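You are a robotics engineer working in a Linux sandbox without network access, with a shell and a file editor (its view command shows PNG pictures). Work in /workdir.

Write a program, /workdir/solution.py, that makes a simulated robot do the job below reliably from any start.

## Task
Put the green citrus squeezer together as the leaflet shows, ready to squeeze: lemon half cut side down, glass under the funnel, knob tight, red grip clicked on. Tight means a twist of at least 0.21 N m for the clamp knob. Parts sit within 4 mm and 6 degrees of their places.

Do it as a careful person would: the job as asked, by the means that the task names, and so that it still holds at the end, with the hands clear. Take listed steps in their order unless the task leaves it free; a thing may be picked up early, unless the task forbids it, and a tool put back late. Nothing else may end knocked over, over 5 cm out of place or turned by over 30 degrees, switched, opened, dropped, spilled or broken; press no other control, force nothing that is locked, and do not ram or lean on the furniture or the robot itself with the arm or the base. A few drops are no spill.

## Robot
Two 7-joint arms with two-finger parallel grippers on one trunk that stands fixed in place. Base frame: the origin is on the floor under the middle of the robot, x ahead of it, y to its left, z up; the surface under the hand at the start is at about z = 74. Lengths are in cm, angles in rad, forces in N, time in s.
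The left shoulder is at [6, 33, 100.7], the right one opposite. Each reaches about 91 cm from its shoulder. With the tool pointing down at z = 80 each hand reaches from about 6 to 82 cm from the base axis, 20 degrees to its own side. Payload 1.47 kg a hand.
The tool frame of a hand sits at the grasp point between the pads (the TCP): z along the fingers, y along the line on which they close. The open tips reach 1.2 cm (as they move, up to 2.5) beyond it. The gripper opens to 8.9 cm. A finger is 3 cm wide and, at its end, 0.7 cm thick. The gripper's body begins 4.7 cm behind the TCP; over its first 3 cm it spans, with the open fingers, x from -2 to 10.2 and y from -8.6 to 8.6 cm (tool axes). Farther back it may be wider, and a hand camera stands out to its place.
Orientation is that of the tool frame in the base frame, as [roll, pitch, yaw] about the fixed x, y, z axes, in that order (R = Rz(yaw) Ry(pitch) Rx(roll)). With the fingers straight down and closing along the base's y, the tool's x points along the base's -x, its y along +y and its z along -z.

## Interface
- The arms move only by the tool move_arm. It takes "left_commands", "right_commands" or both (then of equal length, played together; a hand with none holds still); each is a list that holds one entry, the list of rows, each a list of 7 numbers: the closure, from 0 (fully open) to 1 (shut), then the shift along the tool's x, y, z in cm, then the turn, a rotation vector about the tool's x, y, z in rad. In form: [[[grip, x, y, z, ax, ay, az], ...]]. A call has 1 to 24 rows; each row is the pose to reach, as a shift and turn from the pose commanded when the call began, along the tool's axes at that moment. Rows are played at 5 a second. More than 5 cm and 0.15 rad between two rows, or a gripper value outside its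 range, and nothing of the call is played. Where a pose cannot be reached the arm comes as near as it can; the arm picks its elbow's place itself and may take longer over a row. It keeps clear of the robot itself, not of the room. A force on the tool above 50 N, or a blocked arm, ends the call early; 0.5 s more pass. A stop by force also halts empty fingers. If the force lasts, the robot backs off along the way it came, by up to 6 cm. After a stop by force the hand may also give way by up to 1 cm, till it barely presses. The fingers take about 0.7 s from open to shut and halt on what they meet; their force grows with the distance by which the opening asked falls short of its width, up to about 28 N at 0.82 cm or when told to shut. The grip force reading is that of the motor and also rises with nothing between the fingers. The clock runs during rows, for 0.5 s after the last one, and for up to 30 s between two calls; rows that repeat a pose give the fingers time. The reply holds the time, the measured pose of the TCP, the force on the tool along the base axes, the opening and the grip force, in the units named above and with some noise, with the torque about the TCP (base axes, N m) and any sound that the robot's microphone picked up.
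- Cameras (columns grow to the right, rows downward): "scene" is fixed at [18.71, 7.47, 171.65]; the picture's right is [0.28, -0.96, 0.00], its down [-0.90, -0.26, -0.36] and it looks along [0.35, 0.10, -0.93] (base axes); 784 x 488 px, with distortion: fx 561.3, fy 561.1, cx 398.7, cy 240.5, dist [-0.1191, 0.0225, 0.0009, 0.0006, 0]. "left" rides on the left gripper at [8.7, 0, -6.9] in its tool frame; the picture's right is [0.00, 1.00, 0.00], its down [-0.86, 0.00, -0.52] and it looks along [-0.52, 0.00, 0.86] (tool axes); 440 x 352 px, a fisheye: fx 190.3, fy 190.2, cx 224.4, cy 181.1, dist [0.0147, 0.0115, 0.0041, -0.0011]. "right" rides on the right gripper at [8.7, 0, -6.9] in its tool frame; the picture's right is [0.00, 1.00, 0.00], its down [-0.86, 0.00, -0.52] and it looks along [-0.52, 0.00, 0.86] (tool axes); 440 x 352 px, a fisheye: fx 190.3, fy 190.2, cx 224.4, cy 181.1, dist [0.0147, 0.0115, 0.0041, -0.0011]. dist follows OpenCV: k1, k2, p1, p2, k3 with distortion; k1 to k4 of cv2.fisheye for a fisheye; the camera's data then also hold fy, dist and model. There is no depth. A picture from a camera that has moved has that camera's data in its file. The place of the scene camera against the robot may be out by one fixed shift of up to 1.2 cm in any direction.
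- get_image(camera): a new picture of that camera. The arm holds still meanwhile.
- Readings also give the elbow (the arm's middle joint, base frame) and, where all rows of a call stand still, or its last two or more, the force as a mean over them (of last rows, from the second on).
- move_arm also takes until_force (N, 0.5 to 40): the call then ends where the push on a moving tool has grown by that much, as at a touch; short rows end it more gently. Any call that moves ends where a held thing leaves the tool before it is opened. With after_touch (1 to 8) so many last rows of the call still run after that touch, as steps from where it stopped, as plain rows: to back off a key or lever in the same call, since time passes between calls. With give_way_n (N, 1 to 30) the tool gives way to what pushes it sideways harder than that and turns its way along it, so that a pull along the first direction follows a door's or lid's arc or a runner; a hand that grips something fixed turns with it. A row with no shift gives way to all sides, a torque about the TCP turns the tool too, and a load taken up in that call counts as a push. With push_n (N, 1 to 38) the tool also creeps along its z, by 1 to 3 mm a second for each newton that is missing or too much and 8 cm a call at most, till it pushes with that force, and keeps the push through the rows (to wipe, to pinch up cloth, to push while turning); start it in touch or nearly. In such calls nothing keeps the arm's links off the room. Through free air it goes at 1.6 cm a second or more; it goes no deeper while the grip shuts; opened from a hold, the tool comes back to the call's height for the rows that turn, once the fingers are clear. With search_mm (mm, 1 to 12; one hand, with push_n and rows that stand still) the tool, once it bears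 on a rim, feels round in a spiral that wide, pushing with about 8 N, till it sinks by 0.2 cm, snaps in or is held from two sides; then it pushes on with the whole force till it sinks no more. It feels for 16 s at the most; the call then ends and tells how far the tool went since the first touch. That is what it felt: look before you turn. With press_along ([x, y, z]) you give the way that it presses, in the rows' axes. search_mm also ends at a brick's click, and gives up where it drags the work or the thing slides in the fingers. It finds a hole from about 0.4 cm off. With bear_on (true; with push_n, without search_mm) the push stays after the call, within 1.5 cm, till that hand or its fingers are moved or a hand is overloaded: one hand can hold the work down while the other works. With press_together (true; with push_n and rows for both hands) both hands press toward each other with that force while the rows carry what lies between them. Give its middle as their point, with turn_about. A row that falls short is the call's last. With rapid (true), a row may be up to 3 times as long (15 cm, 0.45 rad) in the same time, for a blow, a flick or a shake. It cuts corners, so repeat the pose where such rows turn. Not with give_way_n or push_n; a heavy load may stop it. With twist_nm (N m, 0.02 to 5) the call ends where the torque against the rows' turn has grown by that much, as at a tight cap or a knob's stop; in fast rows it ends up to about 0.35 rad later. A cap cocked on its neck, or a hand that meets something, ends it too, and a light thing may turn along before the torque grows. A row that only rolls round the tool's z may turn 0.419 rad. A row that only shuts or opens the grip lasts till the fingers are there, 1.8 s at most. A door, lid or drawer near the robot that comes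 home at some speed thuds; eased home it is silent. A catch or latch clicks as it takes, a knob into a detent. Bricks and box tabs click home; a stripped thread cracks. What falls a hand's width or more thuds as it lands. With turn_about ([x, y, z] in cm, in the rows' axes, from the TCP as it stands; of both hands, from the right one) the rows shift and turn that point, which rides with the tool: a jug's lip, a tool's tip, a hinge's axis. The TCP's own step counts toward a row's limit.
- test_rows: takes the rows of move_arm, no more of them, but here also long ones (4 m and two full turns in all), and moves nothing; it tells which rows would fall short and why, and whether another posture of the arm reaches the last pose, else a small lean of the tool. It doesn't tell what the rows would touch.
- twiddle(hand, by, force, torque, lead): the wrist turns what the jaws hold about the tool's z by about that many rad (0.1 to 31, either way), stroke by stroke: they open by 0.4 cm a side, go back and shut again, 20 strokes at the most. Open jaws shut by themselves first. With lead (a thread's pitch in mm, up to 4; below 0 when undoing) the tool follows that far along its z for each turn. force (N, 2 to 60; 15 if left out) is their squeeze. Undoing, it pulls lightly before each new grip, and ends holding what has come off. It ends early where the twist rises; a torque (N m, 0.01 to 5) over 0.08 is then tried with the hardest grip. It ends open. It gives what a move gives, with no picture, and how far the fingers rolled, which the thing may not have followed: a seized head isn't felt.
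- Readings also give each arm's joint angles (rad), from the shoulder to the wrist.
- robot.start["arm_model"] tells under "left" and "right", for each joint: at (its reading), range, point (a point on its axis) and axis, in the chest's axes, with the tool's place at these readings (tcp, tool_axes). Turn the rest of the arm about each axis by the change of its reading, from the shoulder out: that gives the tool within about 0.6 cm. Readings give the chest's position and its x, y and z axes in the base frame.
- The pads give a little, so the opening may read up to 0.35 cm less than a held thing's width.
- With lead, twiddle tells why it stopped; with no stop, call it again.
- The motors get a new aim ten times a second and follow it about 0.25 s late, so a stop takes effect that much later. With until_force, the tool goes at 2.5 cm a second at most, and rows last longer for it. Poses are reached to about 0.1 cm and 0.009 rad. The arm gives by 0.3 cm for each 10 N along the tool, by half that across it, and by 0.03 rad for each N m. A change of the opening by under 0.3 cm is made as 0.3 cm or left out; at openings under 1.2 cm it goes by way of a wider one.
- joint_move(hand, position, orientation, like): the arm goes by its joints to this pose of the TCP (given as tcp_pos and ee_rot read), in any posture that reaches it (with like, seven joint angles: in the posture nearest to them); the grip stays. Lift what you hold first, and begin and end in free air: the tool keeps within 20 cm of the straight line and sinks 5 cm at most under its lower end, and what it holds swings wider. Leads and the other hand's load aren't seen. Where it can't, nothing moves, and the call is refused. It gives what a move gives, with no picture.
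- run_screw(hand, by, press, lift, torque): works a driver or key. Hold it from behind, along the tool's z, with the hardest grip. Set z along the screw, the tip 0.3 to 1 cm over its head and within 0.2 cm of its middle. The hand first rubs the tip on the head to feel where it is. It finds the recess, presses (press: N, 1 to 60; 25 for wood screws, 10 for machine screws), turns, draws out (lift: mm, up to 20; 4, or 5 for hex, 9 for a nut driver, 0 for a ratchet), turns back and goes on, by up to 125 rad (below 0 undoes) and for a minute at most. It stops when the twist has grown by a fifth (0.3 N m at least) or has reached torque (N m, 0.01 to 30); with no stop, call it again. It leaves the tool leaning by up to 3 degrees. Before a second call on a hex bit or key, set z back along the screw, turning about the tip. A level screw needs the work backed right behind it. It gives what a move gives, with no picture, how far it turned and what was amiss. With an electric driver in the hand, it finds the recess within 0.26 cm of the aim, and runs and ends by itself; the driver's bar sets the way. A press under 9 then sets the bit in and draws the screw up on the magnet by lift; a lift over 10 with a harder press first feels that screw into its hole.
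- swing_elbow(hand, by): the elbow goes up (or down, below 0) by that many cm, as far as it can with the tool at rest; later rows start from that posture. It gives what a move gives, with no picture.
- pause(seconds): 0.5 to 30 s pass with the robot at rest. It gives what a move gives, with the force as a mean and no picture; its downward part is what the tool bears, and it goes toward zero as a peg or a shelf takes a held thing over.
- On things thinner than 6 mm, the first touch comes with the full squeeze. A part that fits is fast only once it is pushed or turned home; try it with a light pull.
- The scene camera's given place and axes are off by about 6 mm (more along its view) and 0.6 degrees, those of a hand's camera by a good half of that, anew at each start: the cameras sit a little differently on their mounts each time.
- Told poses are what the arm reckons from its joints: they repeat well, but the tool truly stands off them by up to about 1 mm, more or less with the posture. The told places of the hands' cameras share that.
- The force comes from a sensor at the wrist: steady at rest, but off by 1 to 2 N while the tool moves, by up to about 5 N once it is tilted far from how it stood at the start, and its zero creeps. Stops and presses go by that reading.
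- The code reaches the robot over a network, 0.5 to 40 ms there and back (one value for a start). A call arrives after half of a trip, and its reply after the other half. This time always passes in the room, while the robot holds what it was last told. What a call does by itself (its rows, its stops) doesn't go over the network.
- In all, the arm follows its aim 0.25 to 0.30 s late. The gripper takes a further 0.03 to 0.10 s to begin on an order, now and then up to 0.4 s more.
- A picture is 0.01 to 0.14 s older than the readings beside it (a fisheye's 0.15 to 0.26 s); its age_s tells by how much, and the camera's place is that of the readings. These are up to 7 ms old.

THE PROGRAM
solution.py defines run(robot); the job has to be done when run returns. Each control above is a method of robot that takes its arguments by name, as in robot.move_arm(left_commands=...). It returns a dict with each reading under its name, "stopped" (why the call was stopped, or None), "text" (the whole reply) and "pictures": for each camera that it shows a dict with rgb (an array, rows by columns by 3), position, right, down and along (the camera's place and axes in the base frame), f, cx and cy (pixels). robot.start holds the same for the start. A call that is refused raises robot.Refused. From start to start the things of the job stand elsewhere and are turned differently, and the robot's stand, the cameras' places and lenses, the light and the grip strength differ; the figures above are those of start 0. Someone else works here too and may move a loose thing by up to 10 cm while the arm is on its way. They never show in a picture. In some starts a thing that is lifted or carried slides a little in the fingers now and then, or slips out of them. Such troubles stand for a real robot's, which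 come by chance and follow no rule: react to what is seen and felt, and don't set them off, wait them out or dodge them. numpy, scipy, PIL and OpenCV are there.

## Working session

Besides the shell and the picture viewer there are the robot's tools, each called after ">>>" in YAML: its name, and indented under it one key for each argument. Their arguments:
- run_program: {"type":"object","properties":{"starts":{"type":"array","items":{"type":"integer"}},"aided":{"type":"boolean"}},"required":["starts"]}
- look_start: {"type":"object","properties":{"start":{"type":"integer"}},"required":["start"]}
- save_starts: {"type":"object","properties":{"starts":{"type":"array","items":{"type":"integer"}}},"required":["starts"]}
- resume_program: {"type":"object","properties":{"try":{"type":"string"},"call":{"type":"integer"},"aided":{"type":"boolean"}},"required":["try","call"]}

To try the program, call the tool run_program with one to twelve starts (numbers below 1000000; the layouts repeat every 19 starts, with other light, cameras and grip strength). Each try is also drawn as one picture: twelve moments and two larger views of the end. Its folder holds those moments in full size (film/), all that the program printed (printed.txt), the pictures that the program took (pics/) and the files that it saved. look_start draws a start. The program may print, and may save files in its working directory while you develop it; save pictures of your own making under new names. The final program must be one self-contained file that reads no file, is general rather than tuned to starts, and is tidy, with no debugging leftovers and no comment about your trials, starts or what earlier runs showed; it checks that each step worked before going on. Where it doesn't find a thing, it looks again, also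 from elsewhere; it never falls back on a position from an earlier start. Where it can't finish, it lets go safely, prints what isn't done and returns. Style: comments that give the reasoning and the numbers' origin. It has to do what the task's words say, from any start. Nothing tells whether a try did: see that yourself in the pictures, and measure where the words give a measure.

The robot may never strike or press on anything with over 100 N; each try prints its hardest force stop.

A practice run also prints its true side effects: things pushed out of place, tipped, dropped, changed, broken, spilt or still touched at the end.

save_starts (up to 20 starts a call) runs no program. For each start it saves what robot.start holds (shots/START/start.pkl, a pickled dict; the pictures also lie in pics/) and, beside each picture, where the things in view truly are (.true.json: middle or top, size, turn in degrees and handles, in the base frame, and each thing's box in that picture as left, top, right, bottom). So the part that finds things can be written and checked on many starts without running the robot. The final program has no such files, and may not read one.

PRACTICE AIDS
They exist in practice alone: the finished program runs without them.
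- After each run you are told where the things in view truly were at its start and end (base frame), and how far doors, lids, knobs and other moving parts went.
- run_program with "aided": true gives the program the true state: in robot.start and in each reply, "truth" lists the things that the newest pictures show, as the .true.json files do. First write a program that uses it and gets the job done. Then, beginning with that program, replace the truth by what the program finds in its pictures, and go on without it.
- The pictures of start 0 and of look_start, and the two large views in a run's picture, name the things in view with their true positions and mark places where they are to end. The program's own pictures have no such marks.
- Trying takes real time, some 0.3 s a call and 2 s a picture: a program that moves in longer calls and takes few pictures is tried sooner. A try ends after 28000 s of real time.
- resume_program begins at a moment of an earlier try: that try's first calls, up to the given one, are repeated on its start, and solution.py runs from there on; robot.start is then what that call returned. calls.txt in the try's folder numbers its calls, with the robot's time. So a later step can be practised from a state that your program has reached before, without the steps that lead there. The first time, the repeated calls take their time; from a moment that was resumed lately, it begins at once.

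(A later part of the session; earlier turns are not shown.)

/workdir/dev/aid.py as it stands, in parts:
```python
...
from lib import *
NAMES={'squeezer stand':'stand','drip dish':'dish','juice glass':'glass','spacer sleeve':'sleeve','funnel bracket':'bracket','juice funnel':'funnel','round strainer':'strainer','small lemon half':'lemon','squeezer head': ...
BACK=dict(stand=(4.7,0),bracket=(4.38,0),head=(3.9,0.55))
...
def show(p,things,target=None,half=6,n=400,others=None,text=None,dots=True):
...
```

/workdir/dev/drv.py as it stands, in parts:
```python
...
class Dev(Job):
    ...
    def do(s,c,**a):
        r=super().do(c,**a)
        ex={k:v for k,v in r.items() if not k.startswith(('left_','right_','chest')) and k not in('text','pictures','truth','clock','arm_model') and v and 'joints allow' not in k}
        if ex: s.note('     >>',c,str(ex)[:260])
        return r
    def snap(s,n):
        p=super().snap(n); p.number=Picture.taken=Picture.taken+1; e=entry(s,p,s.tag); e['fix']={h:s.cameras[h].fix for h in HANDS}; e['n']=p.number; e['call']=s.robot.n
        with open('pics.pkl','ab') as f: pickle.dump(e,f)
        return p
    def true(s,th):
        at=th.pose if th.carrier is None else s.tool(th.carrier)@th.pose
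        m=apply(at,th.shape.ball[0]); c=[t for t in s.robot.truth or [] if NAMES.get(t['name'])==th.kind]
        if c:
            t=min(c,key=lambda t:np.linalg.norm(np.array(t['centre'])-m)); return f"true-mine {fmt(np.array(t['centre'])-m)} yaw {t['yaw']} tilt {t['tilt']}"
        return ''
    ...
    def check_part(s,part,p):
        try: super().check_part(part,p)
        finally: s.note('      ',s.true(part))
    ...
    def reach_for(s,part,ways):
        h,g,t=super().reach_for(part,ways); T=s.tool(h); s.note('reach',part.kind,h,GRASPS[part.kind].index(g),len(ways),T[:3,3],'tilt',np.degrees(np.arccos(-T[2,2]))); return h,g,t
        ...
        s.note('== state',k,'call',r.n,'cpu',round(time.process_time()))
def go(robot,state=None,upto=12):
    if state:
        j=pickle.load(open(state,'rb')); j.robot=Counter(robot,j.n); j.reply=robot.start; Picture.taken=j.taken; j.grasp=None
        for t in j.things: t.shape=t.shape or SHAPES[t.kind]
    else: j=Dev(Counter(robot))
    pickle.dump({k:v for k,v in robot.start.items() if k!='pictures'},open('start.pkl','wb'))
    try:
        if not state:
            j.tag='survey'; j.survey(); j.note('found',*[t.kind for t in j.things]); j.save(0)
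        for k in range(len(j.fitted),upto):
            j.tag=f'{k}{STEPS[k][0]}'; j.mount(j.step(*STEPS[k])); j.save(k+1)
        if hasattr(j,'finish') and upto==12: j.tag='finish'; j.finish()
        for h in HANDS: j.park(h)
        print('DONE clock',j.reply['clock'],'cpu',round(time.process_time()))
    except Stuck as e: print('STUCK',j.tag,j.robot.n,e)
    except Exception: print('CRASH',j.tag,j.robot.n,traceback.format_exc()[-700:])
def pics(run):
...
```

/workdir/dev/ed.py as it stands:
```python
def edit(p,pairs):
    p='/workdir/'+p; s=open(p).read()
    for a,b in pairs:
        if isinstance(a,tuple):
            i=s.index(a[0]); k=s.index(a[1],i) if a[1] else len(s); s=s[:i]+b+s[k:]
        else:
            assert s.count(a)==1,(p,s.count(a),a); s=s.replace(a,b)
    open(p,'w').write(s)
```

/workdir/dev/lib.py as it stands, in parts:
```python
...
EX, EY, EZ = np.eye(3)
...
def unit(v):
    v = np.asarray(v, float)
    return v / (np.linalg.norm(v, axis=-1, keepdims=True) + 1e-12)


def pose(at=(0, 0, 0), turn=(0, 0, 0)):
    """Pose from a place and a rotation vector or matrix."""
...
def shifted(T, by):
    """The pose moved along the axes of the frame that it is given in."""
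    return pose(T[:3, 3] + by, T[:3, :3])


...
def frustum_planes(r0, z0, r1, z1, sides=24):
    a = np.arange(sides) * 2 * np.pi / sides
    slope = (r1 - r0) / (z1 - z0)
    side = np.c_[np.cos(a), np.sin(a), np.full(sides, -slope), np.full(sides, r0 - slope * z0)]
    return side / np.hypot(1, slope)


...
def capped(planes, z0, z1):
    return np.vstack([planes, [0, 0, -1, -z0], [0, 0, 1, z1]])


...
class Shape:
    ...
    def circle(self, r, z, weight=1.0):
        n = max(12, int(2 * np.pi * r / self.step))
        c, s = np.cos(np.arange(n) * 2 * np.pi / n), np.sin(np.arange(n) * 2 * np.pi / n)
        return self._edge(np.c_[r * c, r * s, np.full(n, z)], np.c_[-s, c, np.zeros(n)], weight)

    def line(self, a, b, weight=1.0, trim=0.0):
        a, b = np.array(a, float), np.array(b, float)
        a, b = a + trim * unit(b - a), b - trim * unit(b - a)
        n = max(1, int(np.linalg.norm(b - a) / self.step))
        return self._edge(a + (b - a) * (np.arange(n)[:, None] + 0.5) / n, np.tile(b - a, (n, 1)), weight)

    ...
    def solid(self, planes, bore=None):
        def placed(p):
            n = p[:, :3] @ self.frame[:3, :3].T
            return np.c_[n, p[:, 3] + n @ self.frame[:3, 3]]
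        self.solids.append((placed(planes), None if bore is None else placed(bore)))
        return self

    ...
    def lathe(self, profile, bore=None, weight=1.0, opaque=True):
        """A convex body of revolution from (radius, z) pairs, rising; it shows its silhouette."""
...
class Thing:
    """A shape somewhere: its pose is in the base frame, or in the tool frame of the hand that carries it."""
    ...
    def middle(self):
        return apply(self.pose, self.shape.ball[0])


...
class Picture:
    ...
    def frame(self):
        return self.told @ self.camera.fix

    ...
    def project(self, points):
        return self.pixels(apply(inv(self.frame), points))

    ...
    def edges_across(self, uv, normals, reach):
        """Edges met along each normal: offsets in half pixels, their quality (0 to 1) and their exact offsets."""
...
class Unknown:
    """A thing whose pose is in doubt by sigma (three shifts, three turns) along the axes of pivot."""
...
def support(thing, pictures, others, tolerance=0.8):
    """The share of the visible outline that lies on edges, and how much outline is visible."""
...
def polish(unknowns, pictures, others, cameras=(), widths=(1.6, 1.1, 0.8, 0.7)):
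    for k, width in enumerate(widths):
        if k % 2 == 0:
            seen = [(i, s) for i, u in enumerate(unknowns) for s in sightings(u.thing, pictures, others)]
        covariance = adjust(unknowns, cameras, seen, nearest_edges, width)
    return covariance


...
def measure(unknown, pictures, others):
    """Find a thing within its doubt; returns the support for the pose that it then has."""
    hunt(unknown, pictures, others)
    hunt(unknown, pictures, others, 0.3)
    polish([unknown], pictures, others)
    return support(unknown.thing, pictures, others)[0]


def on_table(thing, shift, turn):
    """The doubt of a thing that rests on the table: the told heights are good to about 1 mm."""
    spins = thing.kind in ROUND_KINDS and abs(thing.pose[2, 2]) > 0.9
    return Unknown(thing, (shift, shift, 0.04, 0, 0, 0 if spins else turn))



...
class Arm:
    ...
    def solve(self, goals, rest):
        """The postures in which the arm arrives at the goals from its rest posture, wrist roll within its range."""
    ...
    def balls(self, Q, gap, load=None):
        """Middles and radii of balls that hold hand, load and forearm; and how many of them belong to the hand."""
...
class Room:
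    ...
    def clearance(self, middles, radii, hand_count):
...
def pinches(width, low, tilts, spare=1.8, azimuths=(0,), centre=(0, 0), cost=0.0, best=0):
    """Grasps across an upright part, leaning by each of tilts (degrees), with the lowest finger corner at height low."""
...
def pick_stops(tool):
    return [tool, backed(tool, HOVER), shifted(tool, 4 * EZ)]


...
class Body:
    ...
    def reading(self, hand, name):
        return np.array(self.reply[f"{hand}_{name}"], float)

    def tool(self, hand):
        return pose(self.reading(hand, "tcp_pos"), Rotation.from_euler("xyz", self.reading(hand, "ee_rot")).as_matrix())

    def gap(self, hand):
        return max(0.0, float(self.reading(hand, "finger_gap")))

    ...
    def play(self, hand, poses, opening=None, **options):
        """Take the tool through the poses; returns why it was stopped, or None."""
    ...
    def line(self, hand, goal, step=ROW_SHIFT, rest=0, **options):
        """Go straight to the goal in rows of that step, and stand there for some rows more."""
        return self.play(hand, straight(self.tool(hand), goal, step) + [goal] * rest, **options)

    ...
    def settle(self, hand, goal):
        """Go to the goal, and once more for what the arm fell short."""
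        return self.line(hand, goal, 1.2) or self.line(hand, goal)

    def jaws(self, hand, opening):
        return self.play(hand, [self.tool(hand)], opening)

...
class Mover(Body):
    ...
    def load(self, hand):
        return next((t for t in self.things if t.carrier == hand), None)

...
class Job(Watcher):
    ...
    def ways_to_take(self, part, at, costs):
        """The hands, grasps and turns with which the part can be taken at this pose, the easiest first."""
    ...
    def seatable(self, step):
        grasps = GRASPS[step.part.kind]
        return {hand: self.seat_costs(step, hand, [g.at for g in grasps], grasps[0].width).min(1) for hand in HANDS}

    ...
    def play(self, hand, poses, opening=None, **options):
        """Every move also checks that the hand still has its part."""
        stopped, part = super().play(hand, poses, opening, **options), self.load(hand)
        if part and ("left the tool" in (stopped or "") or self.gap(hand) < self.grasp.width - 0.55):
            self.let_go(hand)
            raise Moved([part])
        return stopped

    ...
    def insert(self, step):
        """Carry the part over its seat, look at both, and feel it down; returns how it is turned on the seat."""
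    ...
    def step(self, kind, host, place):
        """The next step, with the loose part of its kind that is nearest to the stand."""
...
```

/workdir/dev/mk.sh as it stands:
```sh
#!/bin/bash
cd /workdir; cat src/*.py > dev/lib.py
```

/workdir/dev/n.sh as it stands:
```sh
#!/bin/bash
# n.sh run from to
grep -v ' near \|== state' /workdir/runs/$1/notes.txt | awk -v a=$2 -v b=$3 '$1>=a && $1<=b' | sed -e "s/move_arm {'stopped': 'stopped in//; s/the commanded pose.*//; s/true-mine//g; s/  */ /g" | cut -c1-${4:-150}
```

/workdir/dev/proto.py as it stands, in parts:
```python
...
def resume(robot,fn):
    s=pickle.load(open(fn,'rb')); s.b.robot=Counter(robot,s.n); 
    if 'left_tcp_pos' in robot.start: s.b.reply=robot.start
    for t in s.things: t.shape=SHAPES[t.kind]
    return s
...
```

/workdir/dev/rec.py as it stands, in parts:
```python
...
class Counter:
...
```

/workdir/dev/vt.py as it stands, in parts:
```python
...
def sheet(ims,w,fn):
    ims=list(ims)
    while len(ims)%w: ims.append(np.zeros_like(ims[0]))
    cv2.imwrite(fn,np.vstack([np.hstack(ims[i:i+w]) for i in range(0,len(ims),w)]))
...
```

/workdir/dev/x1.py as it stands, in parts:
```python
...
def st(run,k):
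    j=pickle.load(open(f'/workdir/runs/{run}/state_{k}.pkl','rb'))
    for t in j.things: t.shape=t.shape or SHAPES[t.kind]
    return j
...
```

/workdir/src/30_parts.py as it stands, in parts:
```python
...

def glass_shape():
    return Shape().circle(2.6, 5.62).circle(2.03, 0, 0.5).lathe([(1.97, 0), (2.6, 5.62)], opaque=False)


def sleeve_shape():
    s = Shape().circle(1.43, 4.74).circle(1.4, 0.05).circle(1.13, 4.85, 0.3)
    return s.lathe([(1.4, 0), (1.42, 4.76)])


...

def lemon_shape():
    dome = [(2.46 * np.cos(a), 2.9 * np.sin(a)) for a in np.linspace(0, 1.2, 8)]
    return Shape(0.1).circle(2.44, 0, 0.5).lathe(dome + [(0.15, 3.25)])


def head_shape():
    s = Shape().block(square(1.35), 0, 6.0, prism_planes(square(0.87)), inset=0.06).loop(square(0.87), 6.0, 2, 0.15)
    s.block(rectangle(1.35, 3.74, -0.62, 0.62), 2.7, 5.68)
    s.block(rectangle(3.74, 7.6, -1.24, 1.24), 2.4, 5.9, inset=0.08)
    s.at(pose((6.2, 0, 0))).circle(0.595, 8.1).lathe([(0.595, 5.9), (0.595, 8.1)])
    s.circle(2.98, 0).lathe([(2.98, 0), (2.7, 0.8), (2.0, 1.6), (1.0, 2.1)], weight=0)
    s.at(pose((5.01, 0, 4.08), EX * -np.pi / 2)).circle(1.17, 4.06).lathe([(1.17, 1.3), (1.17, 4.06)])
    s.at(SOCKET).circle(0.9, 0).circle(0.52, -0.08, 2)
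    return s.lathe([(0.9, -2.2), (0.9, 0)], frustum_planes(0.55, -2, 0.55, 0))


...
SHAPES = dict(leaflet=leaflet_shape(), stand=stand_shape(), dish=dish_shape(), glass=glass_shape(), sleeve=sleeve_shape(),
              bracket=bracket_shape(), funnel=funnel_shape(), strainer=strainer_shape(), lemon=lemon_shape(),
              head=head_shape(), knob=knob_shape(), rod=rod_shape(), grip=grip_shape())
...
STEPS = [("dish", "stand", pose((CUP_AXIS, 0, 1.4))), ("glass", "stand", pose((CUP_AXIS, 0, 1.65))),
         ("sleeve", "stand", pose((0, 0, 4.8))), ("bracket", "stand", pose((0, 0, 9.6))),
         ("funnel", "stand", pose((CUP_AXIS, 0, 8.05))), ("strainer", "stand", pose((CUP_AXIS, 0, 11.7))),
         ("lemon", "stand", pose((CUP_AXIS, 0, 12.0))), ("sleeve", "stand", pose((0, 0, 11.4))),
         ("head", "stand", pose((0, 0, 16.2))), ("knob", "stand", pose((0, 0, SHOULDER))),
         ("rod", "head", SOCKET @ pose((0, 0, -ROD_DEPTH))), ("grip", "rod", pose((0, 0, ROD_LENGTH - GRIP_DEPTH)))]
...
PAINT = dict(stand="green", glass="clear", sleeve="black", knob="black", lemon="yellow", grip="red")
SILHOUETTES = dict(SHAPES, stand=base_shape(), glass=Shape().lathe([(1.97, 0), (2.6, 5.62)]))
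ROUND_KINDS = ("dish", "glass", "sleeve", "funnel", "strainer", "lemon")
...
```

```bash
cd /workdir/dev && export OMP_NUM_THREADS=1 OPENBLAS_NUM_THREADS=1 && cat > v1.py <<'E'
from drv import *
import sys
# v1.py out run:pic:kind ...   close-up of the believed thing
ims=[]; cache={}
for a in sys.argv[1:]:
    run,n,kind,*half=a.split(':')
    if run not in cache: cache={run:pics(run)[1]}
    p=cache[run][int(n)]
    th=[t for t in p.things if t.kind==kind]
    if kind=='raw': ims.append(lab(cv2.resize(p.rgb[...,::-1],(400,320)).copy(),a[-12:])); ims[-1]=np.vstack([ims[-1],np.zeros((80,400,3),np.uint8)]); continue
    tg=None
    if not th:
        u=[u for u in p.truth if NAMES.get(u['name'])==kind]; tg=np.array(u[0]['centre'])
    ims.append(show(p,th,target=tg,half=float(half[0]) if half else 6,others=p.things,text=a[-20:]))
sheet(ims,min(4,len(ims)),'../v/v1.png')
E
grep -h 'hover glass' ../runs/026*/notes.txt | awk '{printf "%s:%s ",$2,$6}'
```

```text
p22:0.48 p26:0.49 p24:0.43 p26:0.44 p28:0.32 p31:0.30 p34:0.33 p37:0.34 p40:0.42 p27:0.46 p22:0.45 p22:0.39 p37:0.48 p28:0.34 p31:0.31 p34:0.32 p37:0.31 p40:0.44 p24:0.42 
```

```bash
cd /workdir/dev && export OMP_NUM_THREADS=1 OPENBLAS_NUM_THREADS=1 && ./n.sh 026_start39 71 92 | grep -v "stops so far': '1, the hardest at 50 N'}"; python v1.py 026_start41:28:glass 026_start46:31:glass 026_start39:22:glass 026_start42:56:lemon 026_start42:55:lemon 026_start45:58:funnel 026_start45:59:funnel 026_start39:22:raw
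```

```text
 72 p21 239 hold 70.53 71.29 [0.00 -0.00 -0.00 | 0.0 0.1 -0.0] [0.00 -0.00 -0.00]
 72 p21 239 [-0.02 -0.05 0.06] yaw 105.0 tilt 0
 75 p22 251 hold 102.98 105.82 [0.00 -0.00 -0.01 | -0.0 0.4 -0.0] [0.01 -0.00 -0.01]
 75 p22 251 [-0.01 -0.01 0.03] yaw -113.0 tilt 0
 75 p22 251 stand 0.57 0.59 211.00 [0.02 -0.01 -0.00]
 78 p22 254 >> row 4 (left hand): the force on the tool passed its limit at 50 N (the readings are from after the stop); 
 78 p22 254 lowered -0.10 [0.30 -0.60 -0.30]
 81 p23 257 seated 0.67 [-0.13 -0.01 -0.00 | -0.5 0.0 0.0]
 81 p23 257 [0.04 -0.05 -0.08] yaw -113.0 tilt 0 | stand [-0.06 -0.04 -0.35] yaw -97.0 tilt 0
 83 p23 266 reach glass left 2 30 [49.59 27.44 86.45] tilt 0.27
 84 p24 266 hover glass 0.43 [0.04 -0.18 0.02 | -0.0 0.0 -0.0]
 84 p24 266 [0.13 -0.01 -0.04] yaw -48.0 tilt 0
 88 p24 272 closed glass 5.16 27.90
 92 p26 275 hold 66.65 72.26 [-0.01 -0.00 -0.01 | 0.1 -1.2 -0.0] [-0.07 -0.01 -0.01]
 92 p26 275 [-0.03 0.02 0.01] yaw -48.0 tilt 0
```

View /workdir/v/v1.png

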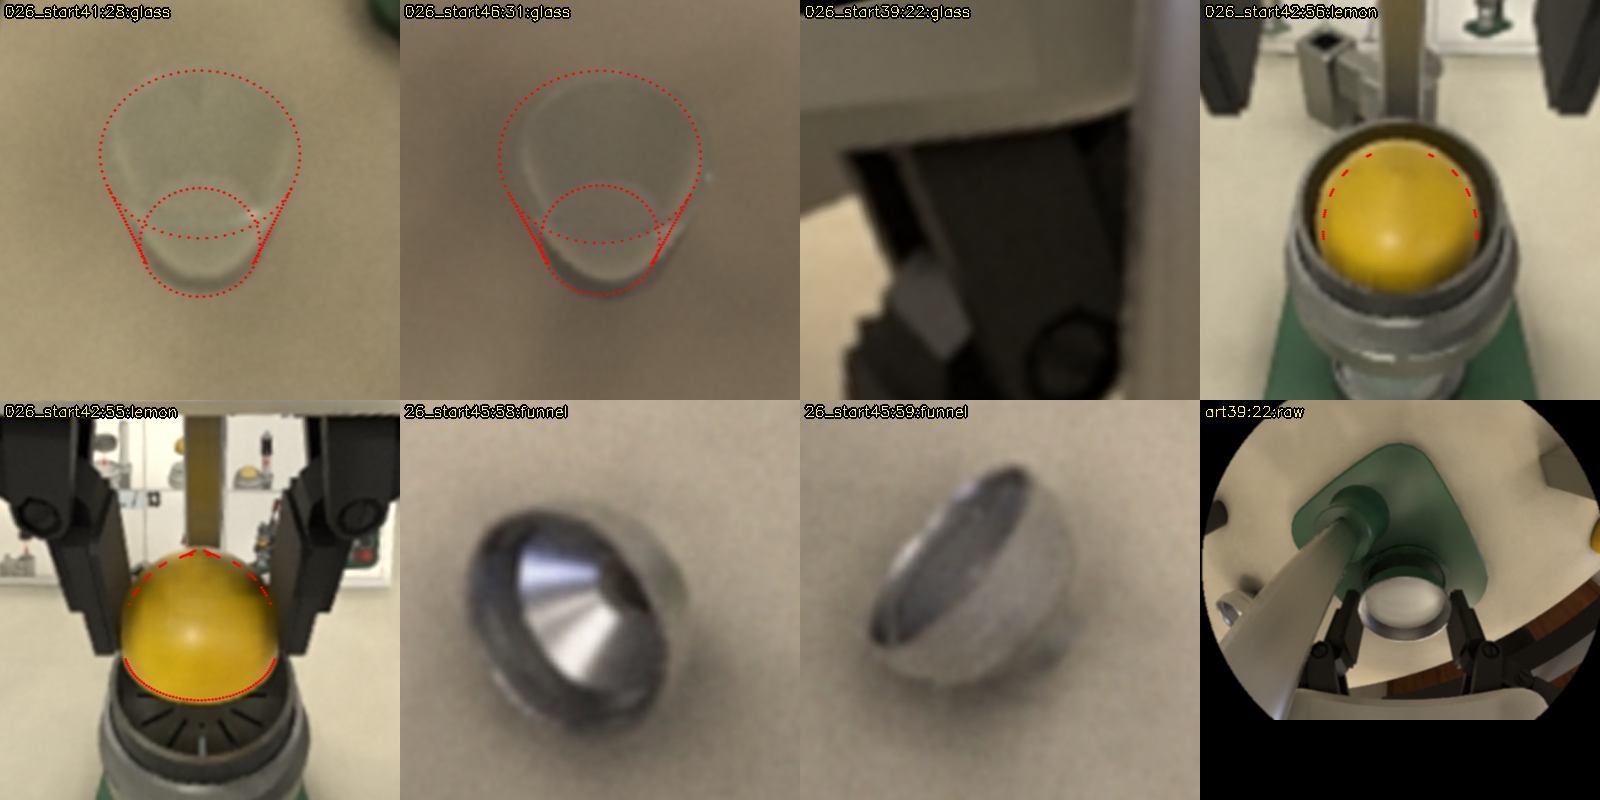

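```bash
cd /workdir/dev && export OMP_NUM_THREADS=1 OPENBLAS_NUM_THREADS=1 && for r in ../runs/026*; do awk '/reach lemon/{f=1; printf "%s %s ",$6,$NF} f&&/closed/{printf "gap %s %s ",$6,$7} f&&/lowered/{printf "low %s ",$5} f&&/\| stand/{print $5,$6,$7,"tilt",$11; f=0}' $r/notes.txt; done; cat > g1.py <<'E'
from drv import *
import glob
# mean edge quality of circles (r,z) on the glass at its true pose, hover pictures
R=np.arange(1.5,2.9,.05); Z=np.r_[np.arange(0,1.3,.1),np.arange(5.2,6.0,.1)]; acc=np.zeros((len(Z),len(R),2)); n=0; keep=[]
for run in sorted(r.split('/')[-1] for r in glob.glob('/workdir/runs/02[56]*')):
    b,P=pics(run)
    for k,p in P.items():
        g=[t for t in p.things if t.kind=='glass' and not t.carrier]; u=[u for u in p.truth if u['name']=='juice glass']
        if p.tag!='1glass' or not g or not u or u[0]['centre'][2]>77.5: continue
        c=np.array(u[0]['centre']); 
        if np.linalg.norm(p.tools[p.camera.name][:2,3]-c[:2])>4: continue
        p.things=[t for t in p.things]; keep.append((run,k,p,c)); n+=1
        e=p.frame[:3,3]; a0=np.arctan2(*(e-c)[[1,0]]); a=a0+np.arange(60)*2*np.pi/60; near=np.cos(a-a0)>0
        for i,z in enumerate(Z):
            for j,r in enumerate(R):
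                X=np.c_[c[0]+r*np.cos(a),c[1]+r*np.sin(a),74+z+0*a]; uv=p.project(X); t=np.roll(uv,-1,0)-np.roll(uv,1,0); nn=unit(np.c_[-t[:,1],t[:,0]])
                _,q,ex=p.edges_across(uv,nn,2); h=(q*np.exp(-.5*(ex/.8)**2)).max(1); acc[i,j]+=h[near].mean(),h[~near].mean()
pickle.dump([(r,k,p.data,p.camera,p.tools,p.gaps,p.arms,c) for r,k,p,c in keep],open('glass.pkl','wb'))
print(n); print('    ',' '.join('%2d'%(r*100%100) for r in R))
for side in (0,1):
  for z,row in zip(Z,acc[...,side]/n): print('%4.1f'%z,' '.join('%2d'%(100*v) if v>.22 else ' .' for v in row))
  print()
E
python g1.py
```

```text
left 7.91 gap 4.37 22.00 left 8.09 gap 4.55 3.10 low 1.07 [-0.03 -0.03 0.04] tilt 2
right 8.02 gap 4.56 2.60 low 1.11 [-0.17 0.05 -0.06] tilt 2
left 8.42 gap 4.51 2.40 low 1.06 [-0.02 -0.03 0.01] tilt 2
left 8.02 gap 4.52 2.70 low 1.08 [-0.03 0.19 0.05] tilt 2
right 8.08 gap 4.53 2.80 low 0.98 [-0.45 -0.02 0.20] tilt 8
right 7.91 gap 4.52 2.80 low 1.15 [0.01 0.09 -0.02] tilt 2
right 8.20 gap 4.51 4.40 low 1.14 [-0.12 -0.02 -0.00] tilt 2
right 8.02 gap 4.49 2.40 low 1.10 [-0.14 -0.04 0.07] tilt 2
right 8.14 gap 4.44 0.00 low 1.08 [-2.48 -35.12 -11.97] tilt 0
21
     50 55 60 65 70 75 80 85 90 95  0  5 10 15 20 25 30 35 40 45 50 55 60 65 70 75 80 85
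 0.0 47 45 39 32 24  .  .  .  . 28 44 59 66 62 48 32  .  .  .  .  .  .  .  .  .  .  .  .
 0.1 46 48 45 38 30 22  .  .  .  . 35 52 66 67 56 39 24  .  .  .  .  .  .  .  .  .  .  .
 0.2 41 48 48 44 36 27  .  .  .  . 27 44 61 70 64 48 30  .  .  .  .  .  .  .  .  .  .  .
 0.3 35 45 49 48 42 33 24  .  .  .  . 35 54 68 69 56 37  .  .  .  .  .  .  .  .  .  .  .
 0.4 28 39 48 51 47 39 30  .  .  .  . 27 45 62 70 63 46 28  .  .  .  .  .  .  .  .  .  .
 0.5 22 32 43 50 51 46 36 27  .  .  .  . 36 54 68 68 54 35  .  .  .  .  .  .  .  .  .  .
 0.6  . 25 36 47 52 51 43 33 23  .  .  . 28 46 63 69 61 44 26  .  .  .  .  .  .  .  .  .
 0.7  .  . 29 41 51 54 49 40 29  .  .  . 22 37 55 66 65 51 33  .  .  .  .  .  .  .  .  .
 0.8  .  . 22 34 46 54 54 46 35 25  .  .  . 30 46 61 66 57 41 24  .  .  .  .  .  .  .  .
 0.9  .  .  . 26 40 51 56 52 42 31  .  .  . 24 39 54 63 60 48 31  .  .  .  .  .  .  .  .
 1.0  .  .  .  . 32 46 55 56 49 37 26  .  .  . 32 47 58 60 52 38 23  .  .  .  .  .  .  .
 1.1  .  .  .  . 24 38 52 58 54 44 32 22  .  . 27 40 52 57 54 43 29  .  .  .  .  .  .  .
 1.2 22  .  .  .  . 30 45 56 58 51 39 27  .  . 24 35 46 53 53 46 35 23  .  .  .  .  .  .
 5.2  .  .  .  .  .  .  .  .  . 25 28 26 24 26 29 29 25  .  .  .  . 23 25 26 24  .  .  .
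 5.3  .  .  .  .  .  .  .  .  . 23 26 25 24 25 29 31 28 22  .  .  . 23 24 25 24  .  .  .
 5.4  .  .  .  .  .  .  .  .  .  . 24 24 23 25 29 33 30 24  .  .  . 23 24 25 23  .  .  .
 5.5  .  .  .  .  .  .  .  .  .  . 23 23 22 23 29 34 33 27  .  .  . 22 25 25 23  .  .  .
 5.6  .  .  .  .  .  .  .  .  .  . 22 22  .  . 27 34 35 29 22  .  .  . 25 25 23  .  .  .
 5.7  .  .  .  .  .  .  .  .  .  .  . 22  .  . 24 33 36 32 24  .  .  . 24 25 22  .  .  .
 5.8  .  .  .  .  .  .  .  .  .  .  .  .  .  .  . 30 36 34 27  .  .  . 23 25 22  .  .  .
 5.9  .  .  .  .  .  .  .  .  .  .  .  .  .  .  . 26 34 34 28 22  .  . 22 23  .  .  .  .

 0.0  .  .  .  .  .  .  .  .  .  .  .  .  .  .  . 26 30 32 30 25  .  .  .  .  .  .  .  .
 0.1  .  .  .  .  .  .  .  .  .  .  .  .  . 22 28 32 33 30 25  .  .  .  .  .  .  .  .  .
 0.2  .  .  .  .  .  .  .  .  .  .  .  . 23 29 33 34 31 25  .  .  .  .  .  .  .  .  .  .
 0.3  .  .  .  .  .  .  .  .  .  .  . 23 30 35 36 32 25  .  .  .  .  .  .  .  .  .  .  .
 0.4  .  .  .  .  .  .  .  .  .  . 23 31 37 37 33 25  .  .  .  .  .  .  .  .  .  .  .  .
 0.5  .  .  .  .  .  .  .  .  . 23 32 38 39 34 25  .  .  .  .  .  .  .  .  .  .  .  .  .
 0.6  .  .  .  .  .  .  .  . 23 32 39 41 35 26  .  .  .  .  .  .  .  .  .  .  .  .  .  .
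 0.7  .  .  .  .  .  .  . 22 33 41 42 37 26  .  .  .  .  .  .  .  .  .  .  .  .  .  .  .
 0.8  .  .  .  .  .  .  . 33 42 44 38 27  .  .  .  .  .  .  .  .  .  .  .  .  .  .  .  .
 0.9  .  .  .  .  .  . 32 42 45 40 28  .  .  .  .  .  .  .  .  .  .  .  .  .  .  .  .  .
 1.0  .  .  .  .  . 31 42 46 41 30  .  .  .  .  .  .  .  .  .  .  .  .  .  .  .  .  .  .
 1.1  .  .  .  . 29 40 46 42 32  .  .  .  .  .  .  .  .  .  .  .  .  .  .  .  .  .  .  .
 1.2  .  .  . 28 39 45 43 33  .  .  .  .  .  .  .  .  .  .  .  .  .  .  .  .  .  .  .  .
 5.2  .  .  .  .  .  .  .  .  .  .  .  .  .  .  .  .  .  .  .  . 26 30 32 32 31 30 29 28
 5.3  .  .  .  .  .  .  .  .  .  .  .  .  .  .  .  .  .  . 22 29 33 33 32 29 28 29 30 31
 5.4  .  .  .  .  .  .  .  .  .  .  .  .  .  .  .  .  . 24 32 36 35 30 27 26 29 33 34 32
 5.5  .  .  .  .  .  .  .  .  .  .  .  .  .  .  .  . 26 36 39 35 29 24 24 29 36 37 33 24
 5.6  .  .  .  .  .  .  .  .  .  .  .  .  .  .  . 28 38 40 35 27 22 23 30 38 39 33 23  .
 5.7  .  .  .  .  .  .  .  .  .  .  .  .  .  . 31 40 40 33 25  . 23 32 39 40 32  .  .  .
 5.8  .  .  .  .  .  .  .  .  .  .  .  . 22 34 41 39 31 23  . 25 33 39 39 31  .  .  .  .
 5.9  .  .  .  .  .  .  .  .  .  .  . 24 35 41 38 29 22 22 28 34 38 36 28  .  .  .  .  .
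```

```bash
cd /workdir/dev && export OMP_NUM_THREADS=1 OPENBLAS_NUM_THREADS=1 && cat x1.py; cat > x3.py <<'E'
from x1 import *
j=st('026_start42',8); s=j.step(*STEPS[8]); costs=j.seatable(s); print({h:c.round(1) for h,c in costs.items()})
z={h:np.zeros(len(costs[h])) for h in HANDS}
print([(h,GRASPS['head'].index(g)) for h,g,_,_ in j.ways_to_take(s.part,s.part.pose,costs)]); print([(h,GRASPS['head'].index(g)) for h,g,_,_ in j.ways_to_take(s.part,s.part.pose,z)])
print(p6(s.part.pose),[ (t.kind,t.middle.round(1)) for t in j.things if t.kind in('leaflet','other','stand')], len(j.others.shape.skin), j.wall)
for h in HANDS:
  room=j.room(h,s.part,parked=True); arm=j.arms[h]
  for i,g in enumerate(GRASPS['head']):
    o=[]
    for T in pick_stops(s.part.pose@g.at):
        Q,e=arm.solve(T[None],j.rest[h]); o+=['(%.1f %.2f %.1f)'%(e[0],arm.room(Q)[0],room.clearance(*arm.balls(Q,g.opening))[0])]
    print(h,i,*o)
E
python x3.py
```

```text
from drv import *
def st(run,k):
    j=pickle.load(open(f'/workdir/runs/{run}/state_{k}.pkl','rb'))
    for t in j.things: t.shape=t.shape or SHAPES[t.kind]
    return j
if __name__=='__main__':
  b,P=pics('024_start0')
  last=None
  for n,p in P.items():
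    t=[t['centre'] for t in p.truth if 'stand' in t['name']]
    if t and t[0]!=last: print(n,p.tag,p.call,p.read['clock'],t,p.tools[p.camera.name][:3,3]); last=t[0]
  j=st('024_start0',0); step=j.step(*STEPS[0]); print(j.seatable(step))
{'left': array([0.1, 0.1, 0.1, 0.1, inf, inf, inf, inf, inf, inf, 0.7, 0.4, 0.1, 0.1]), 'right': array([0.2, 0.2, inf, inf, inf, inf, inf, inf, inf, inf, inf, inf, 0.2, 0.2])}
[('right', 0), ('right', 13)]
[('right', 0), ('right', 13)]
[  75.34   14.85   74.08    0.     -0.   -127.7 ] [('stand', array([58.3, 10.2, 86.1])), ('leaflet', array([86.9, 11.5, 87.6])), ('other', array([36.1,  8. , 42.5]))] 4341 98.5638074862261
left 0 (0.0 0.76 -3.0) (0.0 0.79 0.4) (0.0 0.75 0.5)
left 1 (0.0 0.70 -2.3) (0.0 0.71 1.7) (0.0 0.68 1.6)
left 2 (0.0 0.56 -0.1) (0.0 0.54 3.0) (0.0 0.53 3.0)
left 3 (0.0 0.29 3.0) (0.0 0.07 3.0) (0.0 0.21 3.0)
left 4 (1.4 0.09 2.7) (2.1 -0.05 3.0) (1.5 0.04 3.0)
left 5 (3.5 -0.15 3.0) (5.2 0.16 3.0) (3.8 -0.21 3.0)
left 6 (5.9 0.13 3.0) (8.0 -0.11 3.0) (5.9 0.09 3.0)
left 7 (5.9 0.13 3.0) (8.0 -0.11 3.0) (5.9 0.09 3.0)
left 8 (3.5 -0.15 2.7) (5.2 0.16 3.0) (3.8 -0.21 2.9)
left 9 (1.4 0.09 2.9) (2.1 -0.05 3.0) (1.5 0.04 3.0)
left 10 (0.0 0.29 3.0) (0.0 0.07 3.0) (0.0 0.20 3.0)
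left 11 (0.0 0.56 -0.1) (0.0 0.54 3.0) (0.0 0.53 3.0)
left 12 (0.0 0.70 -2.3) (0.0 0.71 1.7) (0.0 0.68 1.6)
left 13 (0.0 0.75 -3.0) (0.0 0.79 0.4) (0.0 0.75 0.5)
right 0 (0.0 0.41 0.9) (0.0 0.79 0.4) (0.0 0.43 1.4)
right 1 (2.1 0.20 0.6) (0.0 0.11 1.7) (2.1 0.17 1.1)
right 2 (6.1 -0.17 -0.6) (5.2 -0.14 -0.1) (6.1 -0.22 -0.5)
right 3 (10.7 0.13 -1.7) (10.2 0.04 -1.9) (10.6 0.08 -1.7)
right 4 (15.3 -0.20 -1.1) (13.6 0.27 -2.3) (14.8 -0.25 -1.4)
right 5 (20.0 0.18 -0.1) (17.5 -0.29 -3.5) (20.3 0.13 1.2)
right 6 (22.9 -0.06 0.8) (27.3 -0.23 0.3) (24.3 -0.12 0.7)
right 7 (22.9 -0.06 0.4) (27.3 -0.23 0.5) (24.3 -0.12 1.3)
right 8 (20.0 0.18 -0.1) (17.5 -0.29 -3.6) (20.3 0.13 -0.1)
right 9 (15.3 -0.20 -1.1) (13.6 0.20 -2.3) (14.8 -0.25 -1.4)
right 10 (10.7 0.13 -1.7) (10.2 0.04 -1.9) (10.6 0.08 -1.7)
right 11 (6.1 -0.17 -0.6) (5.2 -0.14 -0.1) (6.1 -0.22 -0.5)
right 12 (2.1 0.20 0.6) (0.0 0.11 1.7) (2.1 0.17 1.1)
right 13 (0.0 0.41 0.9) (0.0 0.52 0.4) (0.0 0.43 1.4)
```

```bash
cd /workdir/dev && export OMP_NUM_THREADS=1 OPENBLAS_NUM_THREADS=1 && cat > g2.py <<'E'
from drv import *
import glob
# collect pictures near a kind with its true centre
def collect(kind,runs,maxd=32):
    out=[]
    for run in sorted(r.split('/')[-1] for a in runs for r in glob.glob('/workdir/runs/'+a+'*')):
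        b,P=pics(run)
        for k,p in P.items():
            u=[u for u in p.truth if NAMES.get(u['name'])==kind]
            if not p.tag.endswith(kind) or not u or u[0]['tilt']>10: continue
            c=np.array(u[0]['centre'])
            if np.linalg.norm(p.frame[:3,3]-c)>maxd: continue
            held=any(t.kind==kind for t in p.loads); me=[t for t in p.things if t.kind==kind]
            p.others=[(t.kind,t.pose,t.carrier) for t in p.things if t.kind!=kind]; p.things=p.loads=p.truth=None; p.c=c; p.name=f'{run[-2:]}:{k}'
            p.state='held' if held else 'seated' if c[2]>dict(glass=77.5,lemon=80,dish=75.5)[kind] else 'table'; p.mine=me[0].pose if me else None
            out.append(p)
    return out
if __name__=='__main__':
    for k in ('glass','lemon','dish'): pickle.dump(collect(k,['025','026']),open(k+'.pkl','wb'))
E
python g2.py; cat > g3.py <<'E'
from drv import *
def test(kind,shape,half,label,doubt=.3):
    P=pickle.load(open(kind+'.pkl','rb')); res={}
    for p in P:
        if p.state=='held': continue
        oth=[Thing(*t) for t in p.others]
        rng=np.random.default_rng(1); th=Thing(kind,pose(p.c-(0,0,half)+np.r_[rng.normal(size=2)*.15,0]),shape=shape)
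        sc=measure(on_table(th,doubt,0),[p],oth); e=th.pose[:2,3]-p.c[:2]; d=unit((p.c-p.frame[:3,3])[:2])
        res.setdefault(p.state,[]).append((e@d,e[0]*d[1]-e[1]*d[0],sc))
    for s,r in res.items():
        r=np.array(r); print(label,s,len(r),'mean',r.mean(0).round(2),'sd',r.std(0).round(2),'max',np.abs(r[:,:2]).max(0).round(2),'min score',r[:,2].min().round(2))
if __name__=='__main__':
    test('glass',SHAPES['glass'],2.82,'old')
    for r0,r1,w in ((1.97,2.6,1),(2.1,2.64,1),(2.15,2.66,1),(2.1,2.64,0)):
        s=Shape().circle(2.64,5.65,.5).circle(2.31,5.65,.5).circle(1.85,1.04).circle(2.13,.1).lathe([(r0,0),(r1,5.62)],opaque=False,weight=w).solid(capped(frustum_planes(2.1,0,2.15,1),0,.5))
        test('glass',s,2.82,f'{r0} {r1} {w}')
    test('dish',SHAPES['dish'],.66,'dish')
    test('lemon',SHAPES['lemon'],1.7,'lemon')
E
python g3.py; python - <<'E'
import json
for t in json.load(open('/workdir/shots/0/pics/000_scene.true.json')) if True else []:
    pass
E
python -c "
from drv import *
b,P=pics('026_start42')
print([ (u['name'],u['size'],u['foot_top_z']) for p in P.values() for u in p.truth if u['name'] in NAMES and p.call<12][:14])"
```

```text
old table 39 mean [ 0.   -0.04  0.38] sd [0.22 0.16 0.07] max [0.58 0.35] min score 0.28
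old seated 12 mean [-0.04  0.02  0.49] sd [0.1  0.08 0.05] max [0.24 0.19] min score 0.39
1.97 2.6 1 table 39 mean [ 0.02 -0.    0.44] sd [0.05 0.09 0.07] max [0.11 0.25] min score 0.34
1.97 2.6 1 seated 12 mean [0.02 0.05 0.52] sd [0.06 0.06 0.06] max [0.13 0.18] min score 0.36
2.1 2.64 1 table 39 mean [-0.01 -0.02  0.45] sd [0.06 0.08 0.09] max [0.11 0.22] min score 0.34
2.1 2.64 1 seated 12 mean [0.03 0.05 0.57] sd [0.05 0.06 0.07] max [0.13 0.18] min score 0.39
2.15 2.66 1 table 39 mean [-0.01 -0.    0.46] sd [0.06 0.06 0.1 ] max [0.13 0.16] min score 0.35
2.15 2.66 1 seated 12 mean [0.05 0.05 0.57] sd [0.05 0.06 0.07] max [0.14 0.18] min score 0.41
2.1 2.64 0 table 39 mean [-0.    0.02  0.47] sd [0.05 0.04 0.07] max [0.11 0.09] min score 0.38
2.1 2.64 0 seated 12 mean [0.04 0.05 0.58] sd [0.05 0.07 0.07] max [0.13 0.21] min score 0.41
dish table 15 mean [0.06 0.01 0.7 ] sd [0.08 0.07 0.06] max [0.16 0.16] min score 0.62
dish seated 12 mean [-0.03  0.02  0.66] sd [0.09 0.07 0.05] max [0.16 0.14] min score 0.54
lemon table 14 mean [0.07 0.01 0.66] sd [0.06 0.05 0.11] max [0.19 0.13] min score 0.6
lemon seated 10 mean [0.55 0.02 0.54] sd [0.1  0.13 0.05] max [0.71 0.24] min score 0.45
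[('squeezer stand', [12.7, 15.4, 23.7], [74.0, 97.7]), ('drip dish', [6.0, 6.0, 1.4], [74.0, 75.4]), ('juice glass', [5.2, 5.1, 5.6], [74.0, 79.6]), ('spacer sleeve', [2.9, 2.9, 4.8], [74.0, 78.8]), ('spacer sleeve', [2.9, 2.9, 4.8], [74.0, 78.8]), ('funnel bracket', [7.8, 11.5, 1.8], [74.0, 75.8]), ('juice funnel', [7.0, 7.0, 4.4], [74.0, 78.4]), ('round strainer', [6.2, 6.2, 1.7], [74.0, 75.7]), ('small lemon half', [5.0, 5.0, 3.3], [74.0, 77.3]), ('squeezer head', [7.0, 10.5, 8.2], [74.0, 82.2]), ('lever rod', [1.5, 1.7, 11.8], [73.8, 75.7]), ('clamp knob', [3.2, 3.2, 2.0], [74.0, 76.0]), ('lever grip', [2.4, 2.4, 5.8], [74.0, 76.4]), ('squeezer stand', [12.7, 15.4, 23.7], [74.0, 97.7])]
```

```bash
cd /workdir/dev && export OMP_NUM_THREADS=1 OPENBLAS_NUM_THREADS=1 && cat > g4.py <<'E'
from drv import *
P=pickle.load(open('lemon.pkl','rb')); ims=[]
for st in ('table','held','seated'):
    for p in [p for p in P if p.state==st and p.name[:2] not in('47',)][2:14:3][:4]:
        th=Thing('lemon',pose(p.c-(0,0,1.66)))
        ims.append(show(p,[th],half=4,n=330,others=[Thing(*t) for t in p.others],text=p.name))
sheet(ims,4,'../v/v1.png')
E
python g4.py
```

```text
(no output)
```

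View /workdir/v/v1.png

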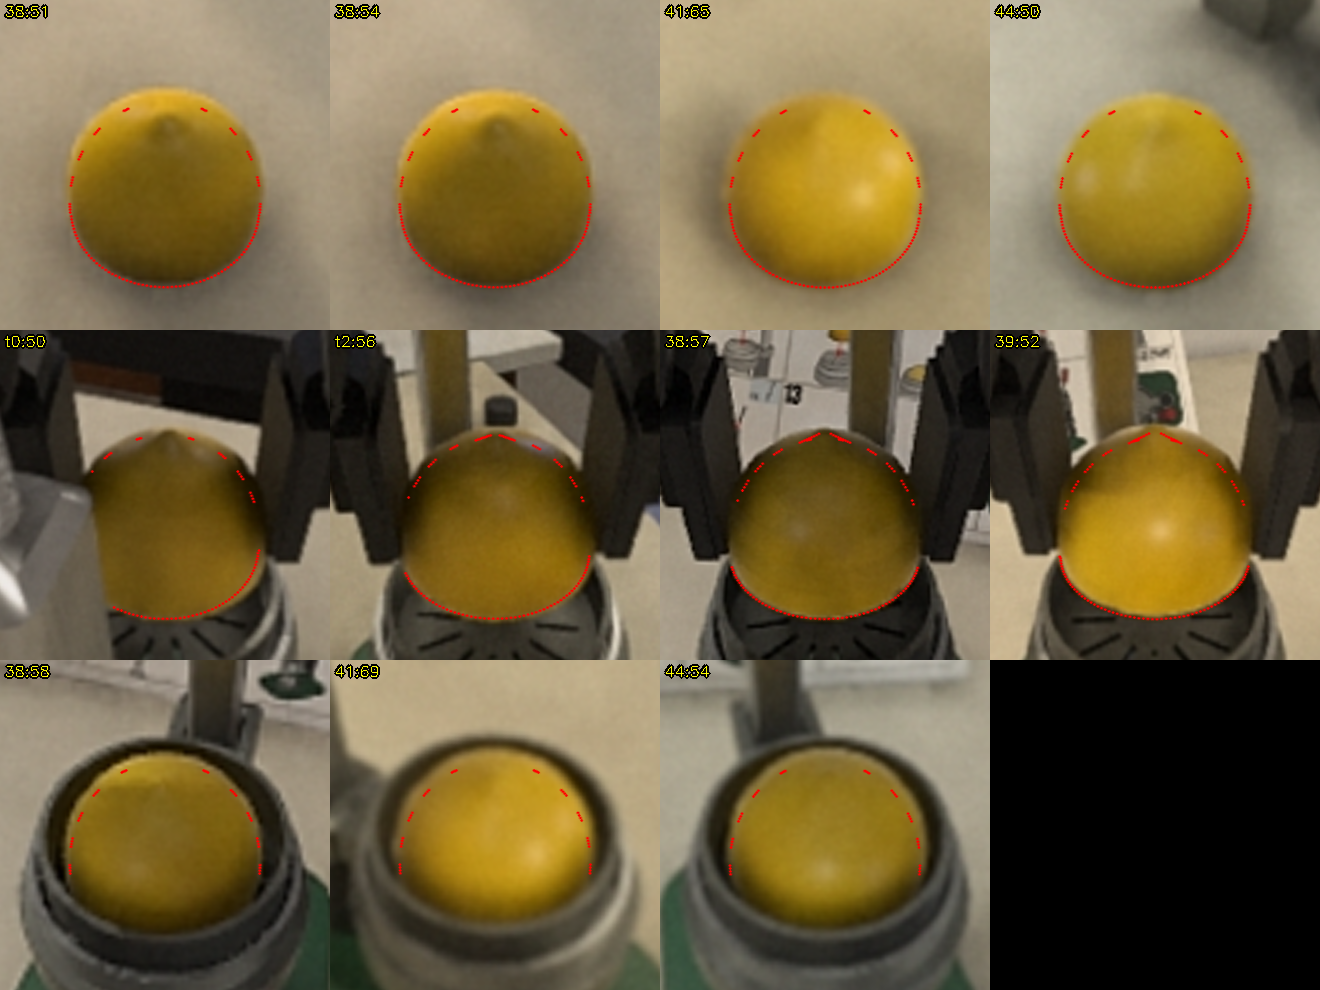

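```bash
cd /workdir/dev && export OMP_NUM_THREADS=1 OPENBLAS_NUM_THREADS=1 && cat > g5.py <<'E'
from g3 import *
P=[p for p in pickle.load(open('lemon.pkl','rb')) if p.name[:2] not in('47',) and p.name!='42:56'][::2]
def shp(R,H,p,q,n=24):
    a=np.linspace(0,1.5,n); return Shape(0.1).circle(R-.02,0,1).lathe([(R*np.cos(t)**(2/q),H*np.sin(t)**(2/p)) for t in a])
def sc(x):
    s=shp(*x); tot=0
    for p in P:
        th=Thing('lemon',pose(p.c-(0,0,1.66)),shape=s); oth=[Thing(*t) for t in p.others]
        u=Unknown(th,(.08,.08,.04,0,0,0)); polish([u],[p],oth,widths=(2,1.2)); tot+=support(th,[p],oth)[0]
    return tot/len(P)
x=np.array([2.48,3.0,2.3,2.3]); best=sc(x); st=np.array([.04,.1,.3,.3])
for it in range(4):
    for i in range(4):
        for sg in (1,-1):
            while True:
                y=x.copy(); y[i]+=sg*st[i]; v=sc(y)
                if v>best: x,best=y,v
                else: break
    st/=1.7; print(x,best)
test('lemon',shp(*x),1.66,'new')
print([(round(x[0]*(1-(z/x[1])**x[2])**(1/x[3]),2),z) for z in (0,.5,1,1.3,1.6,2,2.5)])
E
python g5.py
```

```text
[2.48 3.   2.6  2.3 ] 0.813921049208468
[2.456 3.    2.6   2.3  ] 0.8187340138771171
[2.456 3.    2.704 2.196] 0.8205210597089512
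[2.456 2.98  2.826 2.196] 0.8234667275493022
new table 14 mean [0.04 0.   0.86] sd [0.06 0.05 0.04] max [0.17 0.11] min score 0.76
new seated 10 mean [0.09 0.   0.7 ] sd [0.09 0.06 0.04] max [0.25 0.16] min score 0.61
[(np.float64(2.46), 0), (np.float64(2.45), 0.5), (np.float64(2.4), 1), (np.float64(2.35), 1.3), (np.float64(2.25), 1.6), (np.float64(2.06), 2), (np.float64(1.6), 2.5)]
```

```bash
cd /workdir && python - <<'E'
import sys; sys.path.insert(0,'/workdir/dev')
from ed import edit
edit('src/30_parts.py',[
(("def glass_shape():","def sleeve_shape"),'''def glass_shape():
    """Its rim's two edges and its thick foot show; its sides hardly do."""
    s = Shape().circle(2.64, 5.65, 0.5).circle(2.31, 5.65, 0.5).circle(1.85, 1.04).circle(2.13, 0.1)
    return s.lathe([(2.1, 0), (2.15, 0.5)], weight=0).lathe([(2.15, 0.5), (2.64, 5.62)], weight=0.15, opaque=False)


'''),
(("def lemon_shape():","def head_shape"),'''def lemon_shape():
    dome = [(2.46 * np.cos(a) ** 0.91, 2.98 * np.sin(a) ** 0.71) for a in np.linspace(0, 1.5, 24)]
    return Shape(0.1).circle(2.44, 0).lathe(dome)


'''),
("glass=Shape().lathe([(1.97, 0), (2.6, 5.62)])","glass=Shape().lathe([(2.1, 0), (2.64, 5.62)])")])
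E
dev/mk.sh; grep '== state 6' runs/026_start42/notes.txt; cat > solution.py <<'E'
import os
os.environ['OMP_NUM_THREADS']=os.environ['OPENBLAS_NUM_THREADS']='1'
import sys; sys.path.insert(0,'/workdir/dev')
from drv import *
def run(robot):
    j=resume(robot,'/workdir/runs/026_start42/state_6.pkl'); s=j.step(*STEPS[6]); part=s.part
    h,g,turn=j.reach_for(part,j.ways_to_take(part,part.pose,j.seatable(s))); j.check_part(part,j.snap(h))
    for low in (.5,.9,1.3):
        G=pinches(4.7,low,(8,))[0]; goal=part.pose@turn@G.at
        j.settle(h,goal); o=[]
        for w in (5.2,4.8,4.5,4.2) if low<1 else (4.8,4.5,4.2,3.9):
            j.play(h,[j.tool(h)]*4,w); o.append('%.1f:%.2f/%.1f'%(w,j.gap(h),j.reading(h,'gripper_force')))
        print(low,*o)
        j.line(h,shifted(j.tool(h),4*EZ),1.2,rest=2); j.snap(h); a=[t for t in j.robot.truth if 'lemon' in t['name']][0]; print(a['centre'],a['tilt'],j.gap(h))
        T=j.tool(h); j.play(h,[shifted(T,(0,-3,2)),shifted(T,(0,0,4)),shifted(T,(0,3,2)),T]*5+[T]*3)
        j.snap(h); a=[t for t in j.robot.truth if 'lemon' in t['name']][0]; print(a['centre'],a['tilt'],j.gap(h),j.reading(h,'gripper_force'))
        j.line(h,shifted(goal,.3*EZ),1); j.jaws(h,6.8)
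E
python - <<'E'
import sys; sys.path.insert(0,'/workdir/dev')
from ed import edit
edit('dev/drv.py',[(("def go(robot","    pickle.dump({k:v for k,v in robot.start"),'''def resume(robot,state):
    j=pickle.load(open(state,'rb')); j.robot=Counter(robot,j.n); j.reply=robot.start; Picture.taken=j.taken; j.grasp=None
    for t in j.things: t.shape=t.shape or SHAPES[t.kind]
    return j
def go(robot,state=None,upto=12):
    j=resume(robot,state) if state else Dev(Counter(robot))
''')])
E
```

```text
 190 p51     420 == state 6 call 190 cpu 68
```

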